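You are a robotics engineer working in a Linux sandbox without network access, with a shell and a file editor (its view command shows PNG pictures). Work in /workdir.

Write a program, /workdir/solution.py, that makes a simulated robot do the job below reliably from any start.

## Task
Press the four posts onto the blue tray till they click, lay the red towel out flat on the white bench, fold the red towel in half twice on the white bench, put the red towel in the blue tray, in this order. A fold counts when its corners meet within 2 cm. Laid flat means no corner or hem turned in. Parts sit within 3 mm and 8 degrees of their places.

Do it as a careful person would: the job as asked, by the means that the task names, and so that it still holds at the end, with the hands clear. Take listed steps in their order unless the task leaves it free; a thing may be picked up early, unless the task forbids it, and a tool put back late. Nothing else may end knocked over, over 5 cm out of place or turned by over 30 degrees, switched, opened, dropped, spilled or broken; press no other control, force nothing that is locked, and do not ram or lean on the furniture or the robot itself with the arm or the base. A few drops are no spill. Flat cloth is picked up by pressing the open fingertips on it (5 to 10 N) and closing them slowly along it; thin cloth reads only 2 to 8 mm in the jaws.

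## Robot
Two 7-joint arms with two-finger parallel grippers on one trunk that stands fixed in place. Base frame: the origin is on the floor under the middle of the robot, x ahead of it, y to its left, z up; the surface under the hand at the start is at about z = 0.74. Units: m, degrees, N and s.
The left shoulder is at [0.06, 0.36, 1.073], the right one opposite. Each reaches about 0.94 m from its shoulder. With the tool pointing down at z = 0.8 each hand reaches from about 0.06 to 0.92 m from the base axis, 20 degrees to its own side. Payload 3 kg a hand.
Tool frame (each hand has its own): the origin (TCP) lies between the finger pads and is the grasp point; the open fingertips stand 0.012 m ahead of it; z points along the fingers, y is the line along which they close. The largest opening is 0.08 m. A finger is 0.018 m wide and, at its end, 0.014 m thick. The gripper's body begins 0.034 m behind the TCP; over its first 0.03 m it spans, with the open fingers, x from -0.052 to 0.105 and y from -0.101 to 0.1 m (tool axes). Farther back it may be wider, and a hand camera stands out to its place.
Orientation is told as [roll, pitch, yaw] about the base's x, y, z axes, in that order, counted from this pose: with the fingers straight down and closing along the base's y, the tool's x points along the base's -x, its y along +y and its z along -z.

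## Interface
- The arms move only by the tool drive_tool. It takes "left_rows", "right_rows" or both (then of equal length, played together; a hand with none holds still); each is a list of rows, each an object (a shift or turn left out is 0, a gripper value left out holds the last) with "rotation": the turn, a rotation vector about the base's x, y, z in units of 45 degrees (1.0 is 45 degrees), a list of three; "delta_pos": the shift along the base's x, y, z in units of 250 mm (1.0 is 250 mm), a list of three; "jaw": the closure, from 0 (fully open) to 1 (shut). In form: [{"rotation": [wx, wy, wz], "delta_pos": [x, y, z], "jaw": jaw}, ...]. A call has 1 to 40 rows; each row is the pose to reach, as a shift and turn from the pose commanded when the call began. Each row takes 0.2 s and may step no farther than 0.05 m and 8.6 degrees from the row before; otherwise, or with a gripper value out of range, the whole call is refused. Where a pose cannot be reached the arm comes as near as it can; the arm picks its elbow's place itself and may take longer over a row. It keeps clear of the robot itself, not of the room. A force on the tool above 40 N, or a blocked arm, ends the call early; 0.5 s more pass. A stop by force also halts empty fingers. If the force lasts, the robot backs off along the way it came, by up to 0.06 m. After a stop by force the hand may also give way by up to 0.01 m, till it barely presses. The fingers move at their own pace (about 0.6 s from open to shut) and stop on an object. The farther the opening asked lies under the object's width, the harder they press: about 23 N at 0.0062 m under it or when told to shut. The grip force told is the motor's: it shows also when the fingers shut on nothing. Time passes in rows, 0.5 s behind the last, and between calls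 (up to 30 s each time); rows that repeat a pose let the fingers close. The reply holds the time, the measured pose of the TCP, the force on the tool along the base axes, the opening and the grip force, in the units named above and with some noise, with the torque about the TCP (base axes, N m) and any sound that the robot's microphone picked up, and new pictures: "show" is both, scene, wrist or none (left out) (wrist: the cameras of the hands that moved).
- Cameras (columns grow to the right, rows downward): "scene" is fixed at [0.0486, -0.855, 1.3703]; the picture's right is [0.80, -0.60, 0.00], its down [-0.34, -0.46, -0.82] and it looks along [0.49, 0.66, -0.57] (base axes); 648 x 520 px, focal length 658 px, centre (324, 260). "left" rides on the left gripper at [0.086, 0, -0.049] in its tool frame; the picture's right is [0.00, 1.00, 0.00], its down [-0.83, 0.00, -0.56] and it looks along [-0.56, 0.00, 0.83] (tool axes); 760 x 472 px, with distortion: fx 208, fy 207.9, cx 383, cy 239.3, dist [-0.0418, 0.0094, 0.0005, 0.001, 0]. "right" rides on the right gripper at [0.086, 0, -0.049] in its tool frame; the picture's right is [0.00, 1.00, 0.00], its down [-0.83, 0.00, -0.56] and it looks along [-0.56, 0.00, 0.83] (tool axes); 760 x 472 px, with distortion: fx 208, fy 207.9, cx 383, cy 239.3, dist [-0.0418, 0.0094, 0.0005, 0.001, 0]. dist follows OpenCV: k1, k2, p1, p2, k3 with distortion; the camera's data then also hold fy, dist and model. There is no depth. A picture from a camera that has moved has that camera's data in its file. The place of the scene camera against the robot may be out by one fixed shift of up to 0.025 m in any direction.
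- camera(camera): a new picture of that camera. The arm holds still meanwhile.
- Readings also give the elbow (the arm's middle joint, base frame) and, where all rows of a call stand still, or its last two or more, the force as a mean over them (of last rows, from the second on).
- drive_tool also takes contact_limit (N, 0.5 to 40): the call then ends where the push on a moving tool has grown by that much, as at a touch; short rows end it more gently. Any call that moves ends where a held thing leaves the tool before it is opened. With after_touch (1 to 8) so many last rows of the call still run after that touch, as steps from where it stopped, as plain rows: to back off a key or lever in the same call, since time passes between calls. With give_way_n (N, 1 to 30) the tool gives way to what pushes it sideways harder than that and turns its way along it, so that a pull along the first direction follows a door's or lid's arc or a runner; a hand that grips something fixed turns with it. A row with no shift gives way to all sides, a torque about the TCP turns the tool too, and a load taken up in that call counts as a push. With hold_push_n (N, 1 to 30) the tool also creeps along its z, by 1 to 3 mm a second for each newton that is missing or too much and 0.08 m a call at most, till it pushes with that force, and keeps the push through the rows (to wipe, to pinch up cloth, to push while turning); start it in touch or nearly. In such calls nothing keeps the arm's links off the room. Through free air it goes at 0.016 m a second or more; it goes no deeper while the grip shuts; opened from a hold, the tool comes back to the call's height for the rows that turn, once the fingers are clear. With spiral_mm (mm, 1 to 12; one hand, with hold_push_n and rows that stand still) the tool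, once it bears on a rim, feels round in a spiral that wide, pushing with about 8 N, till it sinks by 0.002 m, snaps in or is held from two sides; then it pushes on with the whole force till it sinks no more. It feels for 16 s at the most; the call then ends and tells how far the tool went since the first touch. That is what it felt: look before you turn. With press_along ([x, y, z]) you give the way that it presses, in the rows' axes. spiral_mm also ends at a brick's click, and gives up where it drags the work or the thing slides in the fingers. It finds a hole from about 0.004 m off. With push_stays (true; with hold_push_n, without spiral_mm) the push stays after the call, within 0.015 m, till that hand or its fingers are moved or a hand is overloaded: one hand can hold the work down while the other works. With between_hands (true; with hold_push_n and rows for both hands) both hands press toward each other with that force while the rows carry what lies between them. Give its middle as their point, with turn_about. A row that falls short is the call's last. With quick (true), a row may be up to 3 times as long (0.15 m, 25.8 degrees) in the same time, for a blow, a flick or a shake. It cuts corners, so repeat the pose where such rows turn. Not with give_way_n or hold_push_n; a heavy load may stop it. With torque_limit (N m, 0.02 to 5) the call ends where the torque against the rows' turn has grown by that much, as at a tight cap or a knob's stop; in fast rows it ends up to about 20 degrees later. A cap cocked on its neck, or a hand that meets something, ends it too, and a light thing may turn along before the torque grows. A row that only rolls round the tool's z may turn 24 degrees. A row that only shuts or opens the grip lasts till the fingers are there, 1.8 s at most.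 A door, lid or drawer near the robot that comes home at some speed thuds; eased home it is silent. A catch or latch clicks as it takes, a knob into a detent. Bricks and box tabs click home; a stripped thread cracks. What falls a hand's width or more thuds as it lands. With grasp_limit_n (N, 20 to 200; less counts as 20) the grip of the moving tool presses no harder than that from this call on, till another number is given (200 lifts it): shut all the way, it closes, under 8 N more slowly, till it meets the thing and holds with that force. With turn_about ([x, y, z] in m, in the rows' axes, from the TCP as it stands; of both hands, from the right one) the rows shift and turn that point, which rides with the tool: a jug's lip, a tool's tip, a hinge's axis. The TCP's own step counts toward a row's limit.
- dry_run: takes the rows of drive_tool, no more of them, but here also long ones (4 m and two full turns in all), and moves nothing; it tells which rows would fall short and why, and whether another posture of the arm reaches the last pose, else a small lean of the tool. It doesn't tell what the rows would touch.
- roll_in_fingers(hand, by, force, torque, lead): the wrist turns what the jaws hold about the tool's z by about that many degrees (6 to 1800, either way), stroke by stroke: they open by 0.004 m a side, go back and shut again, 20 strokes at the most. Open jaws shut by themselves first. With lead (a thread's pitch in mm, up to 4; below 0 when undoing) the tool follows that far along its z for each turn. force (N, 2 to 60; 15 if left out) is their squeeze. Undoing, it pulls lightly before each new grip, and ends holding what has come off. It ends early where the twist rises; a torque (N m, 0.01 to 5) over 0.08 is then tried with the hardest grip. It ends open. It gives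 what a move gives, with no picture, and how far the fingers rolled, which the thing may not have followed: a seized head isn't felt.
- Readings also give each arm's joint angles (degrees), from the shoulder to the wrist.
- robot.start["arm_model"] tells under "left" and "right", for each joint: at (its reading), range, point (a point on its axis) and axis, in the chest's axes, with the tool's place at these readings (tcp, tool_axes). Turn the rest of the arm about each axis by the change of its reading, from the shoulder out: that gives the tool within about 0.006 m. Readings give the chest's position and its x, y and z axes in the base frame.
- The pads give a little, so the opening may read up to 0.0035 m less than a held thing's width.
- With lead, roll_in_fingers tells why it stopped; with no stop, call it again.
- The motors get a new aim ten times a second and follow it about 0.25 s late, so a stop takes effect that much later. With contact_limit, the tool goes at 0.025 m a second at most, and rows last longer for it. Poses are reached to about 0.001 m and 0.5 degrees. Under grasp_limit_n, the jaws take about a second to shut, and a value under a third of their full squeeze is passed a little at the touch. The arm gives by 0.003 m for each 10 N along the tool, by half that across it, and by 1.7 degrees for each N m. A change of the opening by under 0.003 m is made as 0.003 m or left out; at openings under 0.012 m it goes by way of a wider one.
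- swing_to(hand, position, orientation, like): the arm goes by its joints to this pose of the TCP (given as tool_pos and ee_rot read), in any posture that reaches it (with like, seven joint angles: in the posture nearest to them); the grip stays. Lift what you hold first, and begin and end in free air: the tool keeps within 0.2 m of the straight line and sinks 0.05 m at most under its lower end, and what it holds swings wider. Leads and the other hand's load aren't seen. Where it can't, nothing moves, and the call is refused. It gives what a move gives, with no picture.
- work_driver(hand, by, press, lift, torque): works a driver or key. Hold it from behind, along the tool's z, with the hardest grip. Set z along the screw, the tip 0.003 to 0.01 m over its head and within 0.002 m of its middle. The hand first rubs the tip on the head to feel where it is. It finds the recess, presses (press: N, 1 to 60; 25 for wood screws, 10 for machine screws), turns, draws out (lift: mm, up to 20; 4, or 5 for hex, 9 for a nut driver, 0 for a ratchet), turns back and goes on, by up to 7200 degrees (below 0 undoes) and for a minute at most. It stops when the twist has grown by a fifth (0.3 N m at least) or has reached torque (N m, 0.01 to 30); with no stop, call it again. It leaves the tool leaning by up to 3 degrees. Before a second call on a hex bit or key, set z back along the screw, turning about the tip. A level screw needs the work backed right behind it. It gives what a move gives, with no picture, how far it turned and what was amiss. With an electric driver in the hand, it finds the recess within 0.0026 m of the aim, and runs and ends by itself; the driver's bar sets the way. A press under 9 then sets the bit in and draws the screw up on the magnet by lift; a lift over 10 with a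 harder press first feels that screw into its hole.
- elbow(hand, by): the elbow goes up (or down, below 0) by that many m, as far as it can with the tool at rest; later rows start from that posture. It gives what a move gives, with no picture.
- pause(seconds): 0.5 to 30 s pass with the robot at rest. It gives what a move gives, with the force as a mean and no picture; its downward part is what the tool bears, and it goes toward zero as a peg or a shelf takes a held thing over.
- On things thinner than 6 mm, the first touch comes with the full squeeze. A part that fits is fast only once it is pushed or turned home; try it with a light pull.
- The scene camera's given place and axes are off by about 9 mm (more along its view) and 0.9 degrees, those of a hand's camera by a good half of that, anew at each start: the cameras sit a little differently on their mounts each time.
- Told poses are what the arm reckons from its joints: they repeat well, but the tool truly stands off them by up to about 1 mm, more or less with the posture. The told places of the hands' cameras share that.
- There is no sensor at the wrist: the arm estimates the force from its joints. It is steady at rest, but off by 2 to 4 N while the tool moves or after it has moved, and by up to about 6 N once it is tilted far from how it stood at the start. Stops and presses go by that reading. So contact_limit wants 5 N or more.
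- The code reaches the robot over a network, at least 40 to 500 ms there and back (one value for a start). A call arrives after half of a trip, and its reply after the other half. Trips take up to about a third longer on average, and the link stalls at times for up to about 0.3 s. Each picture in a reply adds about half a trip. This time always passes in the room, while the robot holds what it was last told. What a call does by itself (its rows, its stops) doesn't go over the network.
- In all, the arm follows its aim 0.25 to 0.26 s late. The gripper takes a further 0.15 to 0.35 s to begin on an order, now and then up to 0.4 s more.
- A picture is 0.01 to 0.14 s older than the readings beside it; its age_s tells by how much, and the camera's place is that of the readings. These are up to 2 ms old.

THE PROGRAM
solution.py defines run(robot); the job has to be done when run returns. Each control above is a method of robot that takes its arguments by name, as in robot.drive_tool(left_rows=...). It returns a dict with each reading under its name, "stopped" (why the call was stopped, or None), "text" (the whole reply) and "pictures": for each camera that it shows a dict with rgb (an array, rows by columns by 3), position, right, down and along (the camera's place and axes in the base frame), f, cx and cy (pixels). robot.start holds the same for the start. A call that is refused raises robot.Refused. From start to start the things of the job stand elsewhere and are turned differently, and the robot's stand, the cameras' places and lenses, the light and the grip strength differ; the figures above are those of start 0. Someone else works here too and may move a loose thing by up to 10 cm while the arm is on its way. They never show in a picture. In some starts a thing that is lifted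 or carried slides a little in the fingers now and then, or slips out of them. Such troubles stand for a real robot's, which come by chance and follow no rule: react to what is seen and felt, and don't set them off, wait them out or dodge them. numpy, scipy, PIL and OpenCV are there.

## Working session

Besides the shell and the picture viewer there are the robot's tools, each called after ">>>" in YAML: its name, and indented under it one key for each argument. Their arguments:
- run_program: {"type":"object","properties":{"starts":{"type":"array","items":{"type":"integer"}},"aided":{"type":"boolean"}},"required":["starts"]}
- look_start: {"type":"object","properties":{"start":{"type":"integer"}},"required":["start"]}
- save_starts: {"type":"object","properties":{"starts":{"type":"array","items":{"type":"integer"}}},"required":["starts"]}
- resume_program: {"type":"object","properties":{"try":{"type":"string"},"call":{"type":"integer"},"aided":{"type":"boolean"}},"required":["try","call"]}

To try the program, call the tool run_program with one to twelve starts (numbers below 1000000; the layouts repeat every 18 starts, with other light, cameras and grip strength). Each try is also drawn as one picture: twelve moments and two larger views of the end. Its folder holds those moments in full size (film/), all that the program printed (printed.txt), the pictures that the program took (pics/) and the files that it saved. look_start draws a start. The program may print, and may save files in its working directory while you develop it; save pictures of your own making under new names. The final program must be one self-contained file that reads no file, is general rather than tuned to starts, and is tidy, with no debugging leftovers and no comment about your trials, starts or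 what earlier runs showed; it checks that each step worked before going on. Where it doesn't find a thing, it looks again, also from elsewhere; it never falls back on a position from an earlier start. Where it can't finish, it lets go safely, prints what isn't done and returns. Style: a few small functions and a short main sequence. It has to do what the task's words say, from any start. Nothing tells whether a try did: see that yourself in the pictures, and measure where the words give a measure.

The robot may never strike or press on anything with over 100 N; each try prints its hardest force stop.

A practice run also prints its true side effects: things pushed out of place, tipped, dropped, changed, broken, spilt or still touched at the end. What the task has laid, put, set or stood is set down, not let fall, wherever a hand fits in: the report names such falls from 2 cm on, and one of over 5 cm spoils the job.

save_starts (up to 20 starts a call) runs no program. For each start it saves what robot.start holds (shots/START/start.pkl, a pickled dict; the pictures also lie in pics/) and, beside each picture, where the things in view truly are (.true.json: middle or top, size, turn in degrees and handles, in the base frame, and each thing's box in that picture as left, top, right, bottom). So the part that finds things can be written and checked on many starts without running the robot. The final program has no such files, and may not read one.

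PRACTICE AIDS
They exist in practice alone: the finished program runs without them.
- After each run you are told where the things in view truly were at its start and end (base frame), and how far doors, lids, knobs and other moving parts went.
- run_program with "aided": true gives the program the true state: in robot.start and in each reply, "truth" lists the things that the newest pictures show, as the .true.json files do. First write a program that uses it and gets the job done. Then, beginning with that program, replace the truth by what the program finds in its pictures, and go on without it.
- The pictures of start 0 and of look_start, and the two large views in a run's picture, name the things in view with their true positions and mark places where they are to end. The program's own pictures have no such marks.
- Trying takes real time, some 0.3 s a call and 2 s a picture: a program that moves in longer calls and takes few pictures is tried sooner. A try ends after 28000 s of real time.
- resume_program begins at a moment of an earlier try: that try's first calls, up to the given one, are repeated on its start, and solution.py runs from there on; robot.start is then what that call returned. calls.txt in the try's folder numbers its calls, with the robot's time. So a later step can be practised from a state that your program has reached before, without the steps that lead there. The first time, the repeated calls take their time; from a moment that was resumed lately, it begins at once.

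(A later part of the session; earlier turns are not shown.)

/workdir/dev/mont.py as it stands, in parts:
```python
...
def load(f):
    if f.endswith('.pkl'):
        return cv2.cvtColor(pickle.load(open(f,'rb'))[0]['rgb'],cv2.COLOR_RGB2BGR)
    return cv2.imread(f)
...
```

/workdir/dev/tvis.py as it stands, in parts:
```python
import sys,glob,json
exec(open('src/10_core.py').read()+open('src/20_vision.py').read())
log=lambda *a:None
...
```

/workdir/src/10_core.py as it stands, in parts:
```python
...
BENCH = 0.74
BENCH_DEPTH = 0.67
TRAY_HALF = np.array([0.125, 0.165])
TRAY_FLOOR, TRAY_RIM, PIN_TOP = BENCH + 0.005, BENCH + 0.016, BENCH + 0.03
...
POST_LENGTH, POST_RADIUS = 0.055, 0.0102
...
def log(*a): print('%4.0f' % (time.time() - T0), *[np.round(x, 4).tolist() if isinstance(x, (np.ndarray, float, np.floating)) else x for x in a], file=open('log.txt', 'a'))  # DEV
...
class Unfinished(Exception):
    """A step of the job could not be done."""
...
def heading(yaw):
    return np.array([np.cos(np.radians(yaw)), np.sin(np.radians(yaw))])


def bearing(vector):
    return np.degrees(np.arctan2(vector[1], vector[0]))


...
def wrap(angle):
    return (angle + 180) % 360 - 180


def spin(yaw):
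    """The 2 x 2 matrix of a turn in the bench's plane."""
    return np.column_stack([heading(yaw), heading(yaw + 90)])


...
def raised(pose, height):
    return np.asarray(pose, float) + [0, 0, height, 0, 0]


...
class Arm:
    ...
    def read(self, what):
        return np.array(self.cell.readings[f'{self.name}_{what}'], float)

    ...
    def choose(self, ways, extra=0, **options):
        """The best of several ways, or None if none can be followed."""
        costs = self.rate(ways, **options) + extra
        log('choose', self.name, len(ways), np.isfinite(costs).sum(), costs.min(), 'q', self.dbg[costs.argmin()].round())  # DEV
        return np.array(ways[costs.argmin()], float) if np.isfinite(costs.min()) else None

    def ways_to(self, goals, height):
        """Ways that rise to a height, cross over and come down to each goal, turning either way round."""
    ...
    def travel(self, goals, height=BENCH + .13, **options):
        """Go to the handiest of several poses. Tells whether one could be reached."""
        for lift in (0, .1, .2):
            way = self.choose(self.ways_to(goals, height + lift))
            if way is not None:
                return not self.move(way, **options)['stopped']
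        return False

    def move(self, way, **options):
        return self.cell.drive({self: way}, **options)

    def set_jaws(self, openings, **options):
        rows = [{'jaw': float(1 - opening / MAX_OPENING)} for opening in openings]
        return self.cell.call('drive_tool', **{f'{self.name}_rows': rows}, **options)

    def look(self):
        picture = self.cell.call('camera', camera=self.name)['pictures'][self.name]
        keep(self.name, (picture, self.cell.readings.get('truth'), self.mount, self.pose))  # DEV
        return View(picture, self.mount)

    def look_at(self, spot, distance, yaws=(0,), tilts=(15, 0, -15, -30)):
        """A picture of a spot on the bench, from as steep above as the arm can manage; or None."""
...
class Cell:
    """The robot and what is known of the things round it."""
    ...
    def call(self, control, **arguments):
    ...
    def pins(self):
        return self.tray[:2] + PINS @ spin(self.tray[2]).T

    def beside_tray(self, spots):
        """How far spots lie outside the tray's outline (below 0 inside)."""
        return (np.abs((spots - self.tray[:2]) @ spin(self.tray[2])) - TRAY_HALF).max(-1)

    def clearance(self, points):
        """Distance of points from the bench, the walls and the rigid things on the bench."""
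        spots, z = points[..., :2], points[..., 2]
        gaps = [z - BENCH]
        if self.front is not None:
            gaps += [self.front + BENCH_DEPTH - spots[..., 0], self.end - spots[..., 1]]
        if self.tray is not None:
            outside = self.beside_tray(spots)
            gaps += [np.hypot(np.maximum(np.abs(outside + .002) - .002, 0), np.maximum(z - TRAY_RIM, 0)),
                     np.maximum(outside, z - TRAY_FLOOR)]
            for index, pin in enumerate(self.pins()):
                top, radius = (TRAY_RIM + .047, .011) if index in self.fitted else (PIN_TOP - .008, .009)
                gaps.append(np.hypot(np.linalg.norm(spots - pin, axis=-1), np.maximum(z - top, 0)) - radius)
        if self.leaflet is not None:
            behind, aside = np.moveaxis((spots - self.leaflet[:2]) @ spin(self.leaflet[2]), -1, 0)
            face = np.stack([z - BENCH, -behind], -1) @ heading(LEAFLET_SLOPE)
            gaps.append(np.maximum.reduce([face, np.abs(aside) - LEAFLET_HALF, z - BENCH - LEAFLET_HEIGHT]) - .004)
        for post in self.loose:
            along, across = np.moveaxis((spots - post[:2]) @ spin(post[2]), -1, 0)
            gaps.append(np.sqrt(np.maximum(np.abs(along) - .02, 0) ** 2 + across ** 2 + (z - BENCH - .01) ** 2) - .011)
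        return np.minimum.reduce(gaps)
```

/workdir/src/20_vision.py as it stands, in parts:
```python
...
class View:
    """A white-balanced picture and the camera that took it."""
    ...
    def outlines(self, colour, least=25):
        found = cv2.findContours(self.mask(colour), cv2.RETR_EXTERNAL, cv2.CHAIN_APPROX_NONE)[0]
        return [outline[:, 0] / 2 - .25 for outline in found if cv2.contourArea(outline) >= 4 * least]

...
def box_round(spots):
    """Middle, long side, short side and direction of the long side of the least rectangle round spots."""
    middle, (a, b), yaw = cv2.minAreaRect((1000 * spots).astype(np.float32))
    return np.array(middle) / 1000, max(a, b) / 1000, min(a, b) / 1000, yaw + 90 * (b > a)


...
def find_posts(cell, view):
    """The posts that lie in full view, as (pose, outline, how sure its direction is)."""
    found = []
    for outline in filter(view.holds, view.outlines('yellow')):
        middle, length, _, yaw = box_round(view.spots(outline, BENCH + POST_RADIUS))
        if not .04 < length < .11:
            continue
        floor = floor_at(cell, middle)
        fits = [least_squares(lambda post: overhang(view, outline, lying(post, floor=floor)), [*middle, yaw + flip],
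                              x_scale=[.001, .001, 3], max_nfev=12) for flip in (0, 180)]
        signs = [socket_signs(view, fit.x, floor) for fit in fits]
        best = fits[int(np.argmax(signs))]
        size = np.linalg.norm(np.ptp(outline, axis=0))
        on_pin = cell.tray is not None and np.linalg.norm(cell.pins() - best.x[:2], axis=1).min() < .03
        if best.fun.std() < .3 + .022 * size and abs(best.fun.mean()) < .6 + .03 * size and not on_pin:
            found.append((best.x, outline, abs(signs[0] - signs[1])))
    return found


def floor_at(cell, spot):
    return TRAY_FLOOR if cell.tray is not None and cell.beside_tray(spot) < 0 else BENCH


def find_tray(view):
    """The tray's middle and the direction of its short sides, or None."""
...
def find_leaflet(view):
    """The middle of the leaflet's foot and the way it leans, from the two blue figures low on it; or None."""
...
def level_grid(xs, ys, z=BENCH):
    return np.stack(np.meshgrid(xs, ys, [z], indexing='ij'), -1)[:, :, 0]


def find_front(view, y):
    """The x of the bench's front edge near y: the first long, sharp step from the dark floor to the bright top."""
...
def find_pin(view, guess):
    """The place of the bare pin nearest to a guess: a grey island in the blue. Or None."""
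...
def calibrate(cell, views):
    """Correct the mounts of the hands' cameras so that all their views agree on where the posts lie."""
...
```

View /workdir/v/a.png

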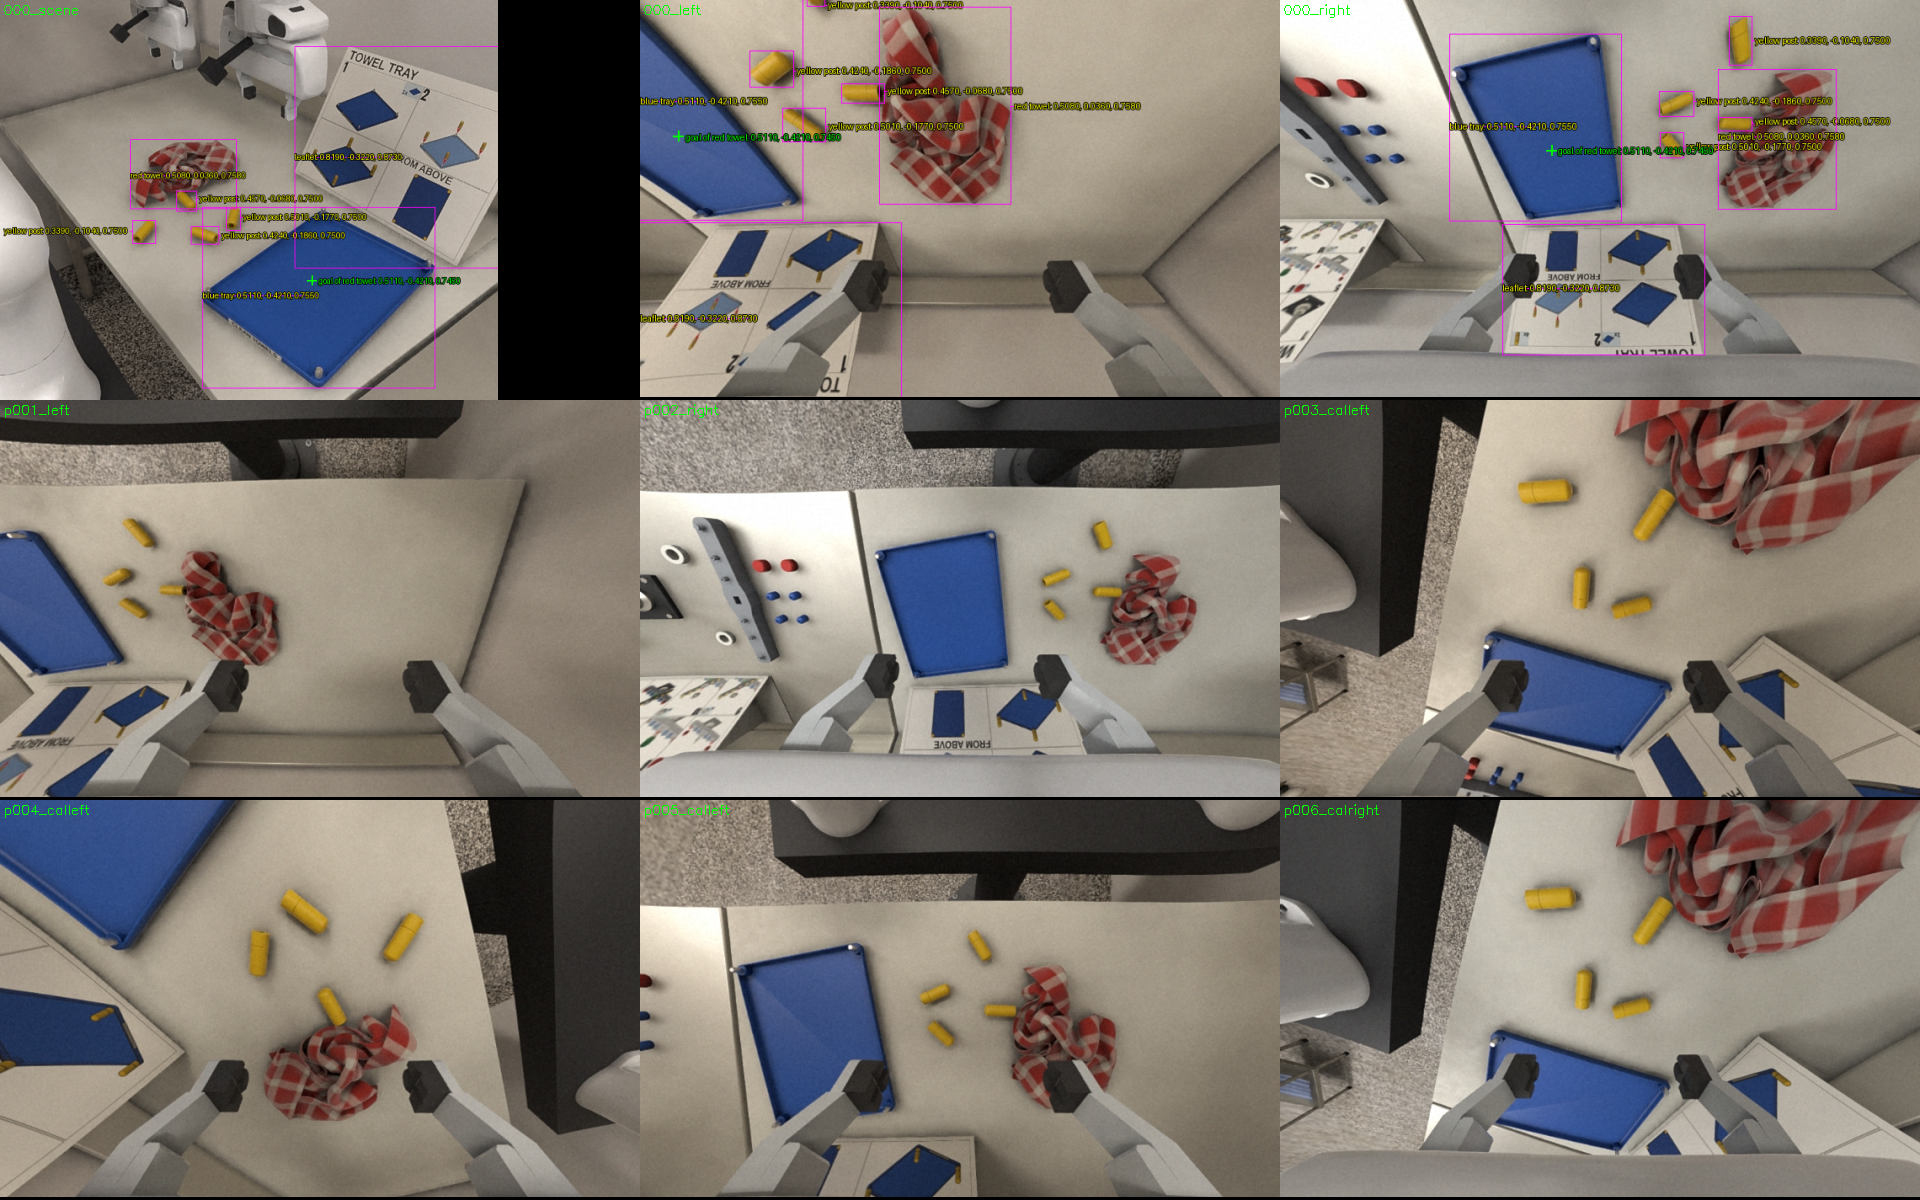

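```bash
cd /workdir && cat > build.sh <<'EOF'
#!/bin/bash
# usage: build.sh [main file] ; final: build.sh final
cd /workdir
if [ "$1" == final ]; then
  cat src/[1-8]*.py src/90_main.py | grep -v '# DEV$' > solution.py
else
  cat src/[1-8]*.py ${1:-src/90_main.py} > solution.py
fi
python3 -c "import ast;ast.parse(open('solution.py').read())" && wc -l solution.py
EOF
chmod +x build.sh
cat > src/30_posts.py <<'EOF'
# ---------------------------------------------------------------- looking round

def park(arm):
    """Take a hand up and to its own side of the work."""
    y = arm.cell.tray[1] + (.72 if arm.side > 0 else -.05)
    if not arm.travel([(x, y, 1.05, 0, 15) for x in (.42, .36)], height=1.0):
        raise Unfinished(f'the {arm.name} hand could not be moved aside')


def first(things):
    return next((thing for thing in things if thing is not None), None)


def overviews(arm, ys):
    """Pictures from high over the front of the bench, taken as they are asked for."""
    for y in ys:
        if arm.travel([(.42, y, 1.08, 0, 15)], height=1.05):
            yield arm.look()


def locate_tray(cell):
    """Look for the tray with the right hand, from over its last place and then from elsewhere."""
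    ys = np.array([0, .15, -.15, .3]) + (-.3 if cell.tray is None else cell.tray[1])
    for view in overviews(cell.right, ys):
        tray, leaflet = find_tray(view), find_leaflet(view)
        cell.leaflet = first([leaflet, cell.leaflet])
        if tray is not None:
            if cell.tray is not None:
                tray[2] = cell.tray[2] + wrap(2 * (tray[2] - cell.tray[2])) / 2
            cell.tray = tray
            log('tray', tray, 'leaflet', cell.leaflet)  # DEV
            return view
    raise Unfinished('the tray was not found')


def survey(cell):
    """Find the tray, the leaflet and the bench's edge, and correct both cameras on the posts."""
    views = [View(cell.robot.start['pictures'][name]) for name in ('right', 'left', 'scene')]
    cell.tray, cell.leaflet = first(map(find_tray, views)), first(map(find_leaflet, views[:2]))
    if cell.tray is not None:
        park(cell.left)
    views = {cell.right: [locate_tray(cell)], cell.left: []}
    if cell.leaflet is None:
        cell.leaflet = first(map(find_leaflet, (cell.right.look_at(cell.tray[:2] + [.2, y], .38) or views[cell.right][0]
                                                for y in (.1, 0))))
    cell.front = find_front(views[cell.right][0], cell.tray[1] + .2)
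    cell.end = cell.tray[1] + BENCH_LEFT
    posts = [post[:2] for post, _, _ in find_posts(cell, views[cell.right][0])]
    x, y = np.mean(posts or [cell.tray[:2] + [0, .3]], 0)
    for arm in (cell.left, cell.right):
        park(arm.other)
        views[arm] += overviews(arm, [y + .2 * arm.side])
        for yaw, tilt, z in ((-60, 10, .92), (60, 10, .92), (0, 30, 1.0)):
            if any(arm.travel([(*([min(x, reach), y] + .03 * heading(yaw)), z, yaw, tilt)]) for reach in (.62, .55, .48)):
                views[arm].append(arm.look())
    cell.loose = calibrate(cell, views)
    locate_tray(cell)


# ---------------------------------------------------------------- the posts

# A lying post is taken with the hand leaning toward its socket; a quarter turn then stands it on the socket.
PICK_TILT, FIT_TILT = -27, 63
GRIP_HEIGHT, GRIP_BACK, POST_OPENING, HOVER = 0.0165, 0.0065, 0.045, 0.07
AXIS_OFFSET, SOCKET_DROP = GRIP_HEIGHT - POST_RADIUS, GRIP_BACK + POST_LENGTH / 2


def grip_on(cell, post, tilt=PICK_TILT, flip=0):
    spot = post[:2] - GRIP_BACK * heading(post[2])
    return np.array([*spot, floor_at(cell, post[:2]) + GRIP_HEIGHT, post[2] + flip, tilt])


def way_down(arm, poses, extra=0):
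    """The best way to one of several poses that ends with a descent from the hover height; or None."""
    ways = [[*way, raised(way[-1], -HOVER)] for pose in poses for way in arm.ways_to([raised(pose, HOVER)], BENCH + .14)]
    return arm.choose(ways, opening=POST_OPENING)


def holds_post(arm):
    return .0155 < arm.read('grip_width') < .0235


def pick_post(cell, arm, post, grips):
    """Take a post by one of the grips (tilt, flip). Returns the pose of the grip, or None."""
    way = way_down(arm, [grip_on(cell, post, *grip) for grip in grips])
    if way is None or arm.move(way[:-1], opening=POST_OPENING)['stopped']:
        return None
    seen = [(np.linalg.norm(found[:2] - post[:2]), found, sure) for found, _, sure in find_posts(cell, arm.look())]
    gap, found, sure = min(seen, key=lambda sight: sight[0], default=(1, post, 0))
    log('hover', post, gap, found, sure)  # DEV
    turn = wrap(found[2] - post[2])
    if gap > .012 or abs(wrap(2 * turn)) > 30 or (abs(turn) > 90 and sure > .1):
        return None
    grip = way[-1] + [*(heading(post[2] + 90) * ((found - post)[:2] @ heading(post[2] + 90))), 0, 0, 0]
    arm.move([raised(grip, .028)])
    if not arm.move([grip], contact_limit=12)['stopped']:
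        arm.set_jaws([0, 0])
    if not holds_post(arm):
        arm.set_jaws([POST_OPENING])
    arm.move([raised(grip, HOVER)], speed=.15)
    return grip if holds_post(arm) else None


def lay_post_down(cell, arm, grip, direction):
    """Lay the held post on the freest handy spot, with the hand leaning as it did at the grip."""
    spots = level_grid(cell.front + np.arange(.08, .26, .04), cell.tray[1] + np.arange(.15, .6, .04), BENCH + .05).reshape(-1, 3)
    room = np.minimum(cell.beside_tray(spots[:, :2]), cell.from_towel(spots[:, :2]))
    for post in cell.loose:
        room = np.minimum(room, np.linalg.norm(spots[:, :2] - post[:2], axis=1))
    handy = np.minimum(room, .09) - .1 * np.linalg.norm(spots[:, :2] - cell.right.shoulder, axis=1)
    for spot in spots[np.argsort(-handy)[:12], :2]:
        outward = bearing(spot - cell.right.shoulder)
        way = way_down(arm, [(*spot, BENCH + GRIP_HEIGHT + .001, outward + turn + grip[3] - direction, grip[4])
                             for turn in (-20, 0, 20)])
        if way is not None:
            arm.move([*way[:-1], raised(way[-1], .025)])
            arm.move(way[-1:], contact_limit=10)
            arm.set_jaws([.03, POST_OPENING])
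            arm.move([raised(arm.pose, HOVER)])
            return
    raise Unfinished('there is no room to lay a post down')


def held_offset(arm, view):
    """How far the axis of the upright post in the hand stands from the TCP; None if no post shows there."""
    pose = arm.pose
    top = pose[2] + POST_LENGTH - SOCKET_DROP - .006
    for outline in view.outlines('yellow', 600):
        middle, length, width, _ = box_round(view.spots(outline, top))
        if np.linalg.norm(middle - pose[:2]) < .02:
            log('held', (middle - pose[:2]) @ spin(pose[3]), length, width)  # DEV
            return middle - pose[:2]
    return None


def press_post(cell, index):
    """Press the post in the right hand onto a pin. Tells whether it clicked home."""
    arm, pin = cell.right, cell.pins()[index]
    ways = []
    for yaw in range(0, 360, 10):
        seat = np.array([*(pin + AXIS_OFFSET * heading(yaw)), TRAY_RIM + SOCKET_DROP, yaw, FIT_TILT])
        ways += [[*way, raised(way[-1], -.04) - [*(.03 * heading(yaw)), 0, 0, 0]]
                 for way in arm.ways_to([seat + [*(.03 * heading(yaw)), .04, 0, 0]], BENCH + .16)]
    way = arm.choose(ways, opening=.032)
    if way is None or arm.move(way[:-1])['stopped'] or not holds_post(arm):
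        return False
    view = arm.look()
    pin, offset = find_pin(view, pin), held_offset(arm, view)
    log('pin', pin, cell.pins()[index])  # DEV
    if pin is None or offset is None:
        return False
    seat = np.array([*(pin + AXIS_OFFSET * heading(way[-1, 3])), *way[-1, 2:]])
    arm.move([raised(seat, .035), raised(seat, .022)], speed=.1)
    arm.move([raised(seat, .006)], speed=.02, contact_limit=8)
    reply = cell.call('drive_tool', right_rows=[{}] * 5, hold_push_n=25, spiral_mm=5, press_along=[0, 0, -1])
    log('press', {k: v for k, v in reply.items() if not k.startswith(('left', 'right', 'chest', 'text', 'pictures', 'truth'))})  # DEV
    arm.set_jaws([.034, .034])
    arm.move([raised(arm.pose, .06)], speed=.1)
    arm.look()
    return True


def look_for_posts(cell):
    """Look at the loose posts afresh from close above, and from further round if some are missing."""
    wanted, sights = 4 - len(cell.fitted), []
    middle = np.mean([post[:2] for post in cell.loose] or [cell.tray[:2] + [0, .3]], 0)
    for shift, distance in (((0, 0), .24), ((0, 0), .34), ((.1, -.2), .34), ((-.1, .15), .34), ((.1, .15), .34)):
        view = cell.right.look_at(middle + shift, distance, yaws=(-30, 0, 30))
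        sights += find_posts(cell, view) if view else []
        cell.loose = []
        for post, _, _ in sorted(sights, key=lambda sight: -sight[2]):
            if all(np.linalg.norm(post[:2] - known[:2]) > .018 for known in cell.loose):
                cell.loose.append(post)
        if len(cell.loose) >= wanted:
            break
    log('posts', np.array(cell.loose))  # DEV


def fit_posts(cell):
    """Press the four posts home, the far pins first."""
    for _ in range(14):
        if len(cell.fitted) == 4:
            return
        if not cell.loose:
            look_for_posts(cell)
        if not cell.loose:
            break
        posts, grip = cell.loose, None
        for k in np.argsort([np.linalg.norm(post[:2] - cell.right.shoulder) for post in posts]):
            post, cell.loose = posts[k], posts[:k] + posts[k + 1:]
            if way_down(cell.right, [grip_on(cell, post)]) is not None:
                grip = pick_post(cell, cell.right, post, [(PICK_TILT, 0)])
                break
        else:
            for arm in (cell.right, cell.left):
                grips = list(itertools.product((10, -10, -25, 30), (0, 180)))
                if arm is cell.left:
                    park(cell.right)
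                staged = pick_post(cell, arm, post, grips)
                if staged is not None:
                    lay_post_down(cell, arm, staged, post[2])
                    break
            park(cell.left)
        if grip is not None:
            bare = [index for index in range(4) if index not in cell.fitted]
            index = max(bare, key=lambda index: np.linalg.norm(cell.pins()[index] - cell.right.shoulder))
            if press_post(cell, index):
                cell.fitted.append(index)
                continue
            if holds_post(cell.right):
                lay_post_down(cell, cell.right, grip, post[2])
            locate_tray(cell)
        cell.loose = posts
        look_for_posts(cell)
    if len(cell.fitted) < 4:
        raise Unfinished(f'{4 - len(cell.fitted)} of the posts could not be fitted')


EOF
python3 - <<'EOF'
s=open('src/10_core.py').read()
s=s.replace("BENCH_DEPTH = 0.67\n","BENCH_DEPTH, BENCH_LEFT = 0.67, 1.03  # its depth, and how far it runs on to the left of the tray\n")
s=s.replace("""    def clearance(self, points):""","""    def from_towel(self, spots):
        return np.ones(spots.shape[:-1])

    def clearance(self, points):""")
open('src/10_core.py','w').write(s)
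s=open('src/20_vision.py').read()
s=s.replace("""        if not .04 < length < .11:
            continue
""","""        if not .04 < length < .11 or cell.clearance(np.r_[middle, BENCH + .03]) < -.012:
            continue
""")
open('src/20_vision.py','w').write(s)
EOF
cat > dev/m_posts.py <<'EOF'
def run(robot):
    cell = Cell(robot)
    try:
        survey(cell)
        fit_posts(cell)
    except Exception:
        log(traceback.format_exc())
        print('FAILED')
EOF
./build.sh dev/m_posts.py; python3 - <<'EOF'
import json
for st in range(18):
    T={}
    for c in ('scene','right','left'):
        for t in json.load(open(f'/workdir/shots/{st}/pics/000_{c}.true.json'))['things']: T[t['name']]=t
    print(st, round(T['white bench']['top'][1]+.615-T['blue tray']['centre'][1],3), end=' | ')
EOF
```

```text
734 solution.py
0 1.056 | 1 1.012 | 2 1.061 | 3 1.067 | 4 1.028 | 5 1.053 | 6 1.088 | 7 1.028 | 8 1.053 | 9 1.061 | 10 1.06 | 11 1.089 | 12 1.008 | 13 1.074 | 14 1.042 | 15 1.091 | 16 1.146 | 17 1.064 | 
```

```bash
cd /workdir && sed -i 's/= 0.67, 1.03 /= 0.67, 1.01 /' src/10_core.py && ./build.sh dev/m_posts.py
```

```text
734 solution.py
```

>>> run_program:
  starts: [0,1,3]
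  aided: true

```text
start 0: the program ran to its end; ended at 106 s after 52 calls; force stops 0; side effects: tray post is still touched; picture: runs/005_start0/film.png
truly, at the start (base frame, m): blue tray middle [0.511, -0.421, 0.755], turned -81.0 degrees; yellow post middle [0.457, -0.068, 0.75], turned -92.0 degrees; yellow post middle [0.501, -0.177, 0.75], turned 47.0 degrees; yellow post middle [0.424, -0.186, 0.75], turned 113.0 degrees; yellow post middle [0.339, -0.104, 0.75], turned 32.0 degrees; red towel middle [0.508, 0.036, 0.758], its own corners [[0.378, -0.022, 0.741], [0.45, 0.011, 0.741], [0.53, -0.005, 0.776], [0.538, 0.159, 0.741]], 22% lying open; white bench top [0.593, 0.02, 0.74], turned 90.0 degrees; towel tray top [0.511, -0.421, 0.745], turned -81.0 degrees; leaflet middle [0.819, -0.322, 0.873], turned -88.0 degrees
truly, at the end (base frame, m): blue tray middle [0.511, -0.421, 0.755], turned -81.0 degrees; yellow post middle [0.457, -0.068, 0.75], turned -92.0 degrees; yellow post middle [0.663, -0.534, 0.823], turned -129.0 degrees; yellow post middle [0.424, -0.186, 0.75], turned 113.0 degrees; yellow post middle [0.339, -0.104, 0.75], turned 32.0 degrees; red towel middle [0.508, 0.036, 0.758], its own corners [[0.378, -0.022, 0.741], [0.45, 0.011, 0.741], [0.53, -0.005, 0.776], [0.538, 0.159, 0.741]], 22% lying open; white bench top [0.593, 0.02, 0.74], turned 90.0 degrees; towel tray top [0.511, -0.421, 0.745], turned -81.0 degrees; leaflet middle [0.819, -0.322, 0.873], turned -88.0 degrees; blue jet middle [0.525, -0.78, 0.749], turned -90.0 degrees; blue jet middle [0.465, -0.78, 0.749], turned -90.0 degrees; red flush cap middle [0.395, -0.77, 0.748], turned -90.0 degrees
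FAILED

start 1: the program ran to its end; ended at 197 s after 107 calls; force stops 0; side effects: tray post is still touched; picture: runs/005_start1/film.png
truly, at the start (base frame, m): blue tray middle [0.63, -0.227, 0.755], turned 88.0 degrees; yellow post middle [0.491, 0.0, 0.75], turned -133.0 degrees; yellow post middle [0.749, 0.073, 0.75], turned 139.0 degrees; yellow post middle [0.622, 0.064, 0.75], turned -41.0 degrees; yellow post middle [0.4, -0.058, 0.75], turned 81.0 degrees; red towel middle [0.621, 0.287, 0.761], its own corners [[0.538, 0.173, 0.741], [0.605, 0.211, 0.742], [0.756, 0.262, 0.741], [0.588, 0.446, 0.741]], 24% lying open; white bench top [0.693, 0.17, 0.74], turned 90.0 degrees; towel tray top [0.63, -0.227, 0.745], turned 88.0 degrees; leaflet middle [0.914, -0.182, 0.873], turned -89.0 degrees
truly, at the end (base frame, m): blue tray middle [0.63, -0.227, 0.755], turned 88.0 degrees; yellow post middle [0.772, -0.142, 0.825], turned -107.0 degrees; yellow post middle [0.749, 0.073, 0.75], turned 139.0 degrees; yellow post middle [0.622, 0.064, 0.75], turned -41.0 degrees; yellow post middle [0.434, 0.05, 0.751], turned 157.0 degrees; red towel middle [0.621, 0.287, 0.761], its own corners [[0.538, 0.173, 0.741], [0.605, 0.211, 0.742], [0.756, 0.262, 0.741], [0.588, 0.446, 0.741]], 24% lying open; white bench top [0.693, 0.17, 0.74], turned 90.0 degrees; towel tray top [0.63, -0.227, 0.745], turned 88.0 degrees; leaflet middle [0.914, -0.182, 0.873], turned -89.0 degrees
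FAILED

start 3: the program ran to its end; ended at 146 s after 79 calls; force stops 0; side effects: none; picture: runs/005_start3/film.png
truly, at the start (base frame, m): blue tray middle [0.475, -0.282, 0.755], turned 102.0 degrees; yellow post middle [0.449, -0.039, 0.75], turned 166.0 degrees; yellow post middle [0.527, -0.072, 0.75], turned -77.0 degrees; yellow post middle [0.613, -0.063, 0.75], turned -57.0 degrees; yellow post middle [0.508, 0.057, 0.75], turned 66.0 degrees; red towel middle [0.588, 0.222, 0.758], its own corners [[0.455, 0.183, 0.741], [0.529, 0.211, 0.742], [0.582, 0.196, 0.796], [0.636, 0.387, 0.741]], 24% lying open; white bench top [0.593, 0.17, 0.74], turned 90.0 degrees; towel tray top [0.475, -0.282, 0.745], turned 102.0 degrees; leaflet middle [0.783, -0.176, 0.873], turned -89.0 degrees
truly, at the end (base frame, m): blue tray middle [0.475, -0.282, 0.755], turned 102.0 degrees; yellow post middle [0.449, -0.039, 0.75], turned 166.0 degrees; yellow post middle [0.485, -0.109, 0.751], turned -173.0 degrees; yellow post middle [0.613, -0.063, 0.75], turned -57.0 degrees; yellow post middle [0.508, 0.057, 0.75], turned 66.0 degrees; red towel middle [0.588, 0.222, 0.758], its own corners [[0.455, 0.183, 0.741], [0.529, 0.211, 0.742], [0.582, 0.196, 0.796], [0.636, 0.387, 0.741]], 24% lying open; white bench top [0.593, 0.17, 0.74], turned 90.0 degrees; towel tray top [0.475, -0.282, 0.745], turned 102.0 degrees; leaflet middle [0.783, -0.176, 0.873], turned -89.0 degrees
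FAILED
```

```bash
cd /workdir; cut -c1-260 runs/005_start0/log.txt
```

```text
   1 choose left 2 2 0.1635 q [16.0, -22.0, -8.0, 142.0, -1.0, 74.0, 9.0]
   4   t 2.6 left [0.4195, 0.305, 1.0497, 0.1, 15.1] F [-0.4, -1.5, 1.0] w 0.08 0.1 q [16.0, -22.0, -8.0, 142.0, -0.0, 74.0, 9.0]
   4 choose right 1 1 0.1691 q [-4.0, -23.0, -3.0, 139.0, -3.0, 79.0, -6.0]
   6   t 4.3 right [0.4197, -0.4154, 1.0804, 0.1, 14.8] F [-1.9, 0.9, 2.1] w 0.08 0.0 q [-4.0, -24.0, -3.0, 139.0, -3.0, 79.0, -6.0]
   8 kept 1 right
   8 tray [0.51, -0.4159, 99.1312] leaflet [0.7287, -0.3246, 1.7638]
   8 choose right 2 2 0.0272 q [-8.0, -20.0, -6.0, 141.0, -6.0, 74.0, -11.0]
  10   t 6.3 right [0.42, -0.4666, 1.0501, 0.1, 14.9] F [-1.4, 1.2, 0.6] w 0.08 0.1 q [-7.0, -20.0, -7.0, 141.0, -6.0, 74.0, -11.0]
  10 choose left 1 1 0.142 q [27.0, -8.0, 8.0, 124.0, 10.0, 76.0, 31.0]
  13   t 8.6 left [0.4199, 0.0698, 1.0803, 0.0, 15.1] F [-1.3, -0.7, -0.3] w 0.08 0.0 q [27.0, -8.0, 8.0, 124.0, 10.0, 76.0, 32.0]
  15 kept 2 left
  15 choose left 2 1 0.2007 q [46.0, 31.0, 9.0, 95.0, -6.0, 64.0, -3.0]
  18   t 11.6 left [0.4439, -0.1548, 0.9196, -60.2, 10.0] F [0.2, -0.4, 0.2] w 0.08 0.0 q [40.0, 32.0, 16.0, 95.0, -10.0, 64.0, -0.0]
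  20 kept 3 left
  20 choose left 2 1 1.2877 q [52.0, 19.0, -3.0, 118.0, 16.0, 41.0, 97.0]
  23   t 16.3 left [0.4435, -0.1031, 0.9208, 60.2, 9.8] F [1.1, 0.7, 0.6] w 0.08 0.1 q [47.0, 19.0, 2.0, 118.0, 13.0, 41.0, 99.0]
  25 kept 4 left
  25 choose left 2 1 1.2752 q [39.0, 32.0, 7.0, 83.0, 17.0, 87.0, 41.0]
  29   t 19.5 left [0.459, -0.1289, 0.9999, -0.0, 30.1] F [-1.0, -1.6, 0.0] w 0.08 0.1 q [35.0, 32.0, 12.0, 83.0, 15.0, 87.0, 43.0]
  30 kept 5 left
  30 choose left 2 2 0.343 q [16.0, -22.0, -7.0, 142.0, -0.0, 74.0, 9.0]
  33   t 22.9 left [0.4195, 0.304, 1.0499, 0.1, 14.7] F [-0.3, -2.0, 0.8] w 0.08 0.1 q [15.0, -22.0, -7.0, 143.0, -0.0, 74.0, 9.0]
  33 choose right 1 1 0.0709 q [-0.0, -24.0, 4.0, 140.0, 2.0, 79.0, 3.0]
  35   t 24.8 right [0.4194, -0.33, 1.0801, 0.1, 15.2] F [-1.8, -0.1, 1.0] w 0.08 0.1 q [0.0, -24.0, 3.0, 140.0, 2.0, 80.0, 2.0]
  37 kept 6 right
  37 choose right 2 1 0.8703 q [13.0, -4.0, 14.0, 148.0, 18.0, 38.0, 72.0]
  39   t 27.9 right [0.4444, -0.1554, 0.9203, -60.3, 10.2] F [-1.4, -0.9, 2.4] w 0.08 0.0 q [4.0, -4.0, 22.0, 148.0, 19.0, 38.0, 71.0]
  41 kept 7 right
  41 choose right 2 1 0.9514 q [22.0, 3.0, 13.0, 137.0, -7.0, 48.0, -20.0]
  45   t 32.6 right [0.4443, -0.1031, 0.9197, 60.0, 9.9] F [-2.0, 0.0, 1.7] w 0.08 0.1 q [9.0, 4.0, 26.0, 137.0, -8.0, 48.0, -19.0]
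  47 kept 8 right
  47 choose right 2 1 0.2085 q [19.0, 6.0, 6.0, 120.0, 12.0, 82.0, 21.0]
  51   t 35.7 right [0.4583, -0.1295, 1.0009, -0.0, 30.0] F [-0.9, 1.4, 1.0] w 0.08 0.1 q [5.0, 6.0, 20.0, 120.0, 11.0, 82.0, 22.0]
  52 kept 9 right
  54 calibrated [-0.0016, 0.003, -0.0023, 0.0018, -0.0069, -0.0031, -0.0007, 0.0034, 0.011, -0.0068, -0.0027, 0.0006] [9, 9, 9, 9] [[0.4562, -0.0672, 87.1653], [0.424, -0.1856, 292.9709], [0.5008, -0.1759, 227.4609], [0.3388, -0.1037, 212.6435]]
  54 choose right 1 1 0.1892 q [-6.0, -23.0, -1.0, 139.0, -3.0, 79.0, -7.0]
  59   t 40.9 right [0.4196, -0.4163, 1.0794, 0.2, 15.2] F [-0.3, 2.3, 0.5] w 0.08 0.0 q [-9.0, -23.0, 1.0, 139.0, -2.0, 79.0, -8.0]
  61 kept 10 right
  61 tray [0.5127, -0.4203, 99.2891] leaflet [0.7324, -0.3276, 2.2734]
  61 choose right 2 0 inf q [-20.0, -29.0, 56.0, 157.0, 17.0, 51.0, 112.0]
  61 choose right 2 0 inf q [-27.0, -7.0, 58.0, 154.0, -33.0, 36.0, 112.0]
  61 choose right 2 1 3.6873 q [30.0, 35.0, -4.0, 119.0, -9.0, 52.0, -194.0]
  61 choose right 2 1 3.6873 q [30.0, 35.0, -4.0, 119.0, -9.0, 52.0, -194.0]
  66   t 46.3 right [0.4791, -0.2471, 0.9413, 156.8, -14.2] F [-2.2, 0.1, 1.6] w 0.0449 0.0 q [25.0, -2.0, -13.0, 140.0, 10.0, 54.0, -151.0]
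  69   t 49.2 right [0.5053, -0.1711, 0.8276, 227.2, -26.8] F [-1.1, 1.2, 2.2] w 0.0449 0.1 q [29.0, 25.0, -3.0, 121.0, -10.0, 59.0, -194.0]
  71 kept 11 right
  71 hover [0.5008, -0.1759, 227.4609] 0.0031 [0.4983, -0.1779, 46.5446] 0.0772
  72   t 50.5 right [0.5048, -0.1703, 0.7844, 227.7, -27.3] F [-1.1, 1.1, 2.3] w 0.0449 0.1 q [31.0, 31.0, -5.0, 120.0, -9.0, 55.0, -195.0]
  74   t 52.3 right [0.5051, -0.1712, 0.7565, 227.5, -27.0] F [-1.2, 0.4, 2.2] w 0.0449 0.1 q [30.0, 35.0, -4.0, 119.0, -9.0, 52.0, -194.0]
  76   t 54.3 right [0.5051, -0.1711, 0.7562, 227.5, -27.0] F [-1.4, 0.0, 1.6] w 0.0197 23.3 q [30.0, 35.0, -4.0, 119.0, -9.0, 52.0, -194.0]
  78   t 55.6 right [0.5047, -0.1712, 0.8263, 227.5, -27.0] F [-1.4, 1.6, 0.5] w 0.0197 22.7 q [29.0, 25.0, -3.0, 121.0, -9.0, 59.0, -195.0]
  78 choose right 66 5 4.8594 q [-18.0, 56.0, -14.0, 84.0, 69.0, 87.0, 36.0]
  87   t 61.0 right [0.5885, -0.3532, 0.8999, 67.7, 17.1] F [-1.4, 2.3, 1.3] w 0.02 23.2 q [35.0, 17.0, -31.0, 126.0, -9.0, 48.0, -57.0]
  96   t 65.7 right [0.6701, -0.5266, 0.8998, -85.0, 59.1] F [-1.3, 1.2, 1.7] w 0.02 22.6 q [-8.0, 53.0, -31.0, 77.0, 64.0, 107.0, 35.0]
  98   t 67.2 right [0.6776, -0.5446, 0.8316, -99.6, 62.9] F [-0.1, -1.0, 0.8] w 0.02 22.5 q [-10.0, 57.0, -30.0, 83.0, 76.0, 98.0, 36.0]
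 100 kept 12 right
 101 held [-0.007, -0.0001] 0.0216 0.0204
 101 pin None [0.6839, -0.5085]
 101 choose right 6 0 inf q [5.0, 20.0, 4.0, 124.0, 146.0, -26.0, 85.0]
 101 choose right 6 0 inf q [7.0, 20.0, 5.0, 123.0, 152.0, -26.0, 87.0]
 101 choose right 6 1 2.6101 q [56.0, 28.0, 1.0, 133.0, 137.0, 10.0, -152.0]
 109   t 73.4 right [0.3609, -0.0354, 0.8779, 59.1, -19.9] F [-1.6, -0.3, 1.1] w 0.02 22.8 q [63.0, 3.0, -8.0, 156.0, 52.0, 2.0, -56.0]
 112   t 75.3 right [0.3345, 0.0113, 0.7838, 73.6, -27.2] F [-0.4, -0.3, 0.6] w 0.02 23.4 q [63.0, 24.0, -4.0, 136.0, 129.0, 10.0, -142.0]
 115   t 77.0 right [0.3334, 0.0088, 0.7576, 73.5, -26.7] F [-0.2, 0.8, 2.0] w 0.02 22.6 q [65.0, 28.0, -6.0, 134.0, 133.0, 12.0, -145.0]
 119   t 79.0 right [0.3334, 0.0089, 0.7573, 73.7, -26.8] F [-0.7, 0.6, 1.2] w 0.0449 0.0 q [64.0, 28.0, -6.0, 134.0, 132.0, 12.0, -145.0]
 121   t 80.0 right [0.3344, 0.0085, 0.8275, 73.8, -26.8] F [-1.1, 0.7, 0.8] w 0.0449 0.0 q [59.0, 16.0, 2.0, 140.0, 115.0, 6.0, -128.0]
 121 choose right 2 1 2.0474 q [-2.0, -23.0, -5.0, 139.0, -4.0, 79.0, -6.0]
 125   t 84.5 right [0.4185, -0.42, 1.0793, -0.3, 15.0] F [-1.1, 0.9, 2.5] w 0.0449 0.1 q [-8.0, -23.0, -0.0, 139.0, -2.0, 79.0, -7.0]
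 127 kept 13 right
 127 tray [0.5128, -0.4214, 99.0859] leaflet [0.7324, -0.3276, 2.2734]
 127 choose right 4 3 0.2093 q [15.0, 8.0, 11.0, 132.0, 6.0, 53.0, 22.0]
 130   t 87.6 right [0.4755, -0.1329, 0.9083, 0.2, 15.2] F [-1.3, 0.9, 1.6] w 0.0449 0.0 q [8.0, 9.0, 18.0, 132.0, 5.0, 53.0, 23.0]
 131 kept 14 right
 131 posts [[0.3391, -0.1033, 212.5498], [0.4245, -0.1854, 292.7281], [0.3364, 0.0174, 73.9608], [0.4567, -0.0669, 87.4168]]
 131 choose right 2 0 inf q [21.0, -1.0, 16.0, 149.0, -11.0, 35.0, 112.0]
 131 choose right 2 0 inf q [20.0, -1.0, 10.0, 152.0, -37.0, 33.0, 112.0]
 131 choose right 2 1 2.0779 q [51.0, 29.0, 6.0, 132.0, 139.0, 8.0, -156.0]
 131 choose right 2 1 2.0779 q [51.0, 29.0, 6.0, 132.0, 139.0, 8.0, -156.0]
 135   t 91.7 right [0.3343, 0.0111, 0.8276, 74.0, -27.3] F [-1.7, -1.4, 2.1] w 0.0449 0.0 q [-3.0, 31.0, 60.0, 153.0, 43.0, -21.0, -71.0]
 137 kept 15 right
 137 hover [0.3364, 0.0174, 73.9608] 0.0046 [0.3392, 0.0211, 253.7054] 0.0013
 139   t 93.0 right [0.3364, 0.0107, 0.7844, 73.7, -27.0] F [-1.7, 0.2, 0.6] w 0.0449 0.0 q [2.0, 41.0, 53.0, 150.0, 38.0, -28.0, -72.0]
 143   t 94.8 right [0.3359, 0.0112, 0.7556, 74.2, -27.0] F [-0.8, -0.6, 2.3] w 0.0449 0.0 q [4.0, 47.0, 50.0, 148.0, 35.0, -32.0, -73.0]
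 146   t 96.2 right [0.3361, 0.0108, 0.7565, 74.0, -26.9] F [-2.0, 0.2, 2.8] w 0.0197 22.7 q [3.0, 47.0, 51.0, 148.0, 36.0, -32.0, -74.0]
 148   t 97.5 right [0.3364, 0.0112, 0.826, 73.9, -26.9] F [-0.8, 0.1, 1.1] w 0.02 22.9 q [-2.0, 30.0, 58.0, 153.0, 42.0, -20.0, -70.0]
 148 choose right 66 8 7.2545 q [-153.0, -74.0, 117.0, 109.0, 130.0, 103.0, 45.0]
 156   t 103.0 right [0.5797, -0.401, 0.9001, -78.8, 40.7] F [-1.9, 0.2, 1.2] w 0.0197 22.8 q [-141.0, -38.0, 119.0, 116.0, 64.0, 88.0, 25.0]
 160   t 105.5 right [0.6594, -0.5385, 0.8301, -129.7, 62.9] F [-0.2, -0.9, 1.1] w 0.0197 22.8 q [-159.0, -61.0, 120.0, 112.0, 116.0, 99.0, 41.0]
 162 kept 16 right
 162 held [-0.0058, -0.0005] 0.0218 0.0208
 162 pin None [0.6837, -0.5102]
 162 choose right 6 0 inf q [-104.0, -38.0, 114.0, 142.0, 101.0, 11.0, 112.0]
 162 choose right 6 0 inf q [-102.0, -38.0, 113.0, 143.0, 101.0, 12.0, 112.0]
 162 choose right 6 0 inf q [-89.0, -39.0, 111.0, 146.0, 89.0, 12.0, 112.0]
 162 choose right 6 0 inf q [-95.0, -51.0, 107.0, 140.0, 116.0, 26.0, 112.0]
 162 choose right 6 0 inf q [-87.0, -40.0, 111.0, 146.0, 88.0, 13.0, 112.0]
 162 choose right 6 0 inf q [-94.0, -50.0, 108.0, 140.0, 116.0, 25.0, 112.0]
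 162 choose right 6 0 inf q [-84.0, -42.0, 111.0, 145.0, 87.0, 14.0, 112.0]
 162 choose right 6 0 inf q [-96.0, -49.0, 110.0, 138.0, 114.0, 23.0, 112.0]
 162 choose right 6 0 inf q [-97.0, -50.0, 109.0, 138.0, 115.0, 24.0, 112.0]
 162 choose right 6 0 inf q [-93.0, -49.0, 108.0, 140.0, 116.0, 24.0, 112.0]
 162 choose right 6 0 inf q [-96.0, -51.0, 107.0, 140.0, 116.0, 27.0, 112.0]
 162 choose right 6 0 inf q [-106.0, -40.0, 114.0, 141.0, 97.0, 12.0, 112.0]
 162 Traceback (most recent call last):
  File "solution.py", line 731, in run
    fit_posts(cell)
    ~~~~~~~~~^^^^^^
  File "solution.py", line 719, in fit_posts
    lay_post_down(cell, cell.right, grip, post[2])
    ~~~~~~~~~~~~~^^^^^^^^^^^^^^^^^^^^^^^^^^^^^^^^^
  File "solution.py", line 629, in lay_post_down
    raise Unfinished('there is no room to lay a post down')
<run_path>.Unfinished: there is no room to lay a post down
```

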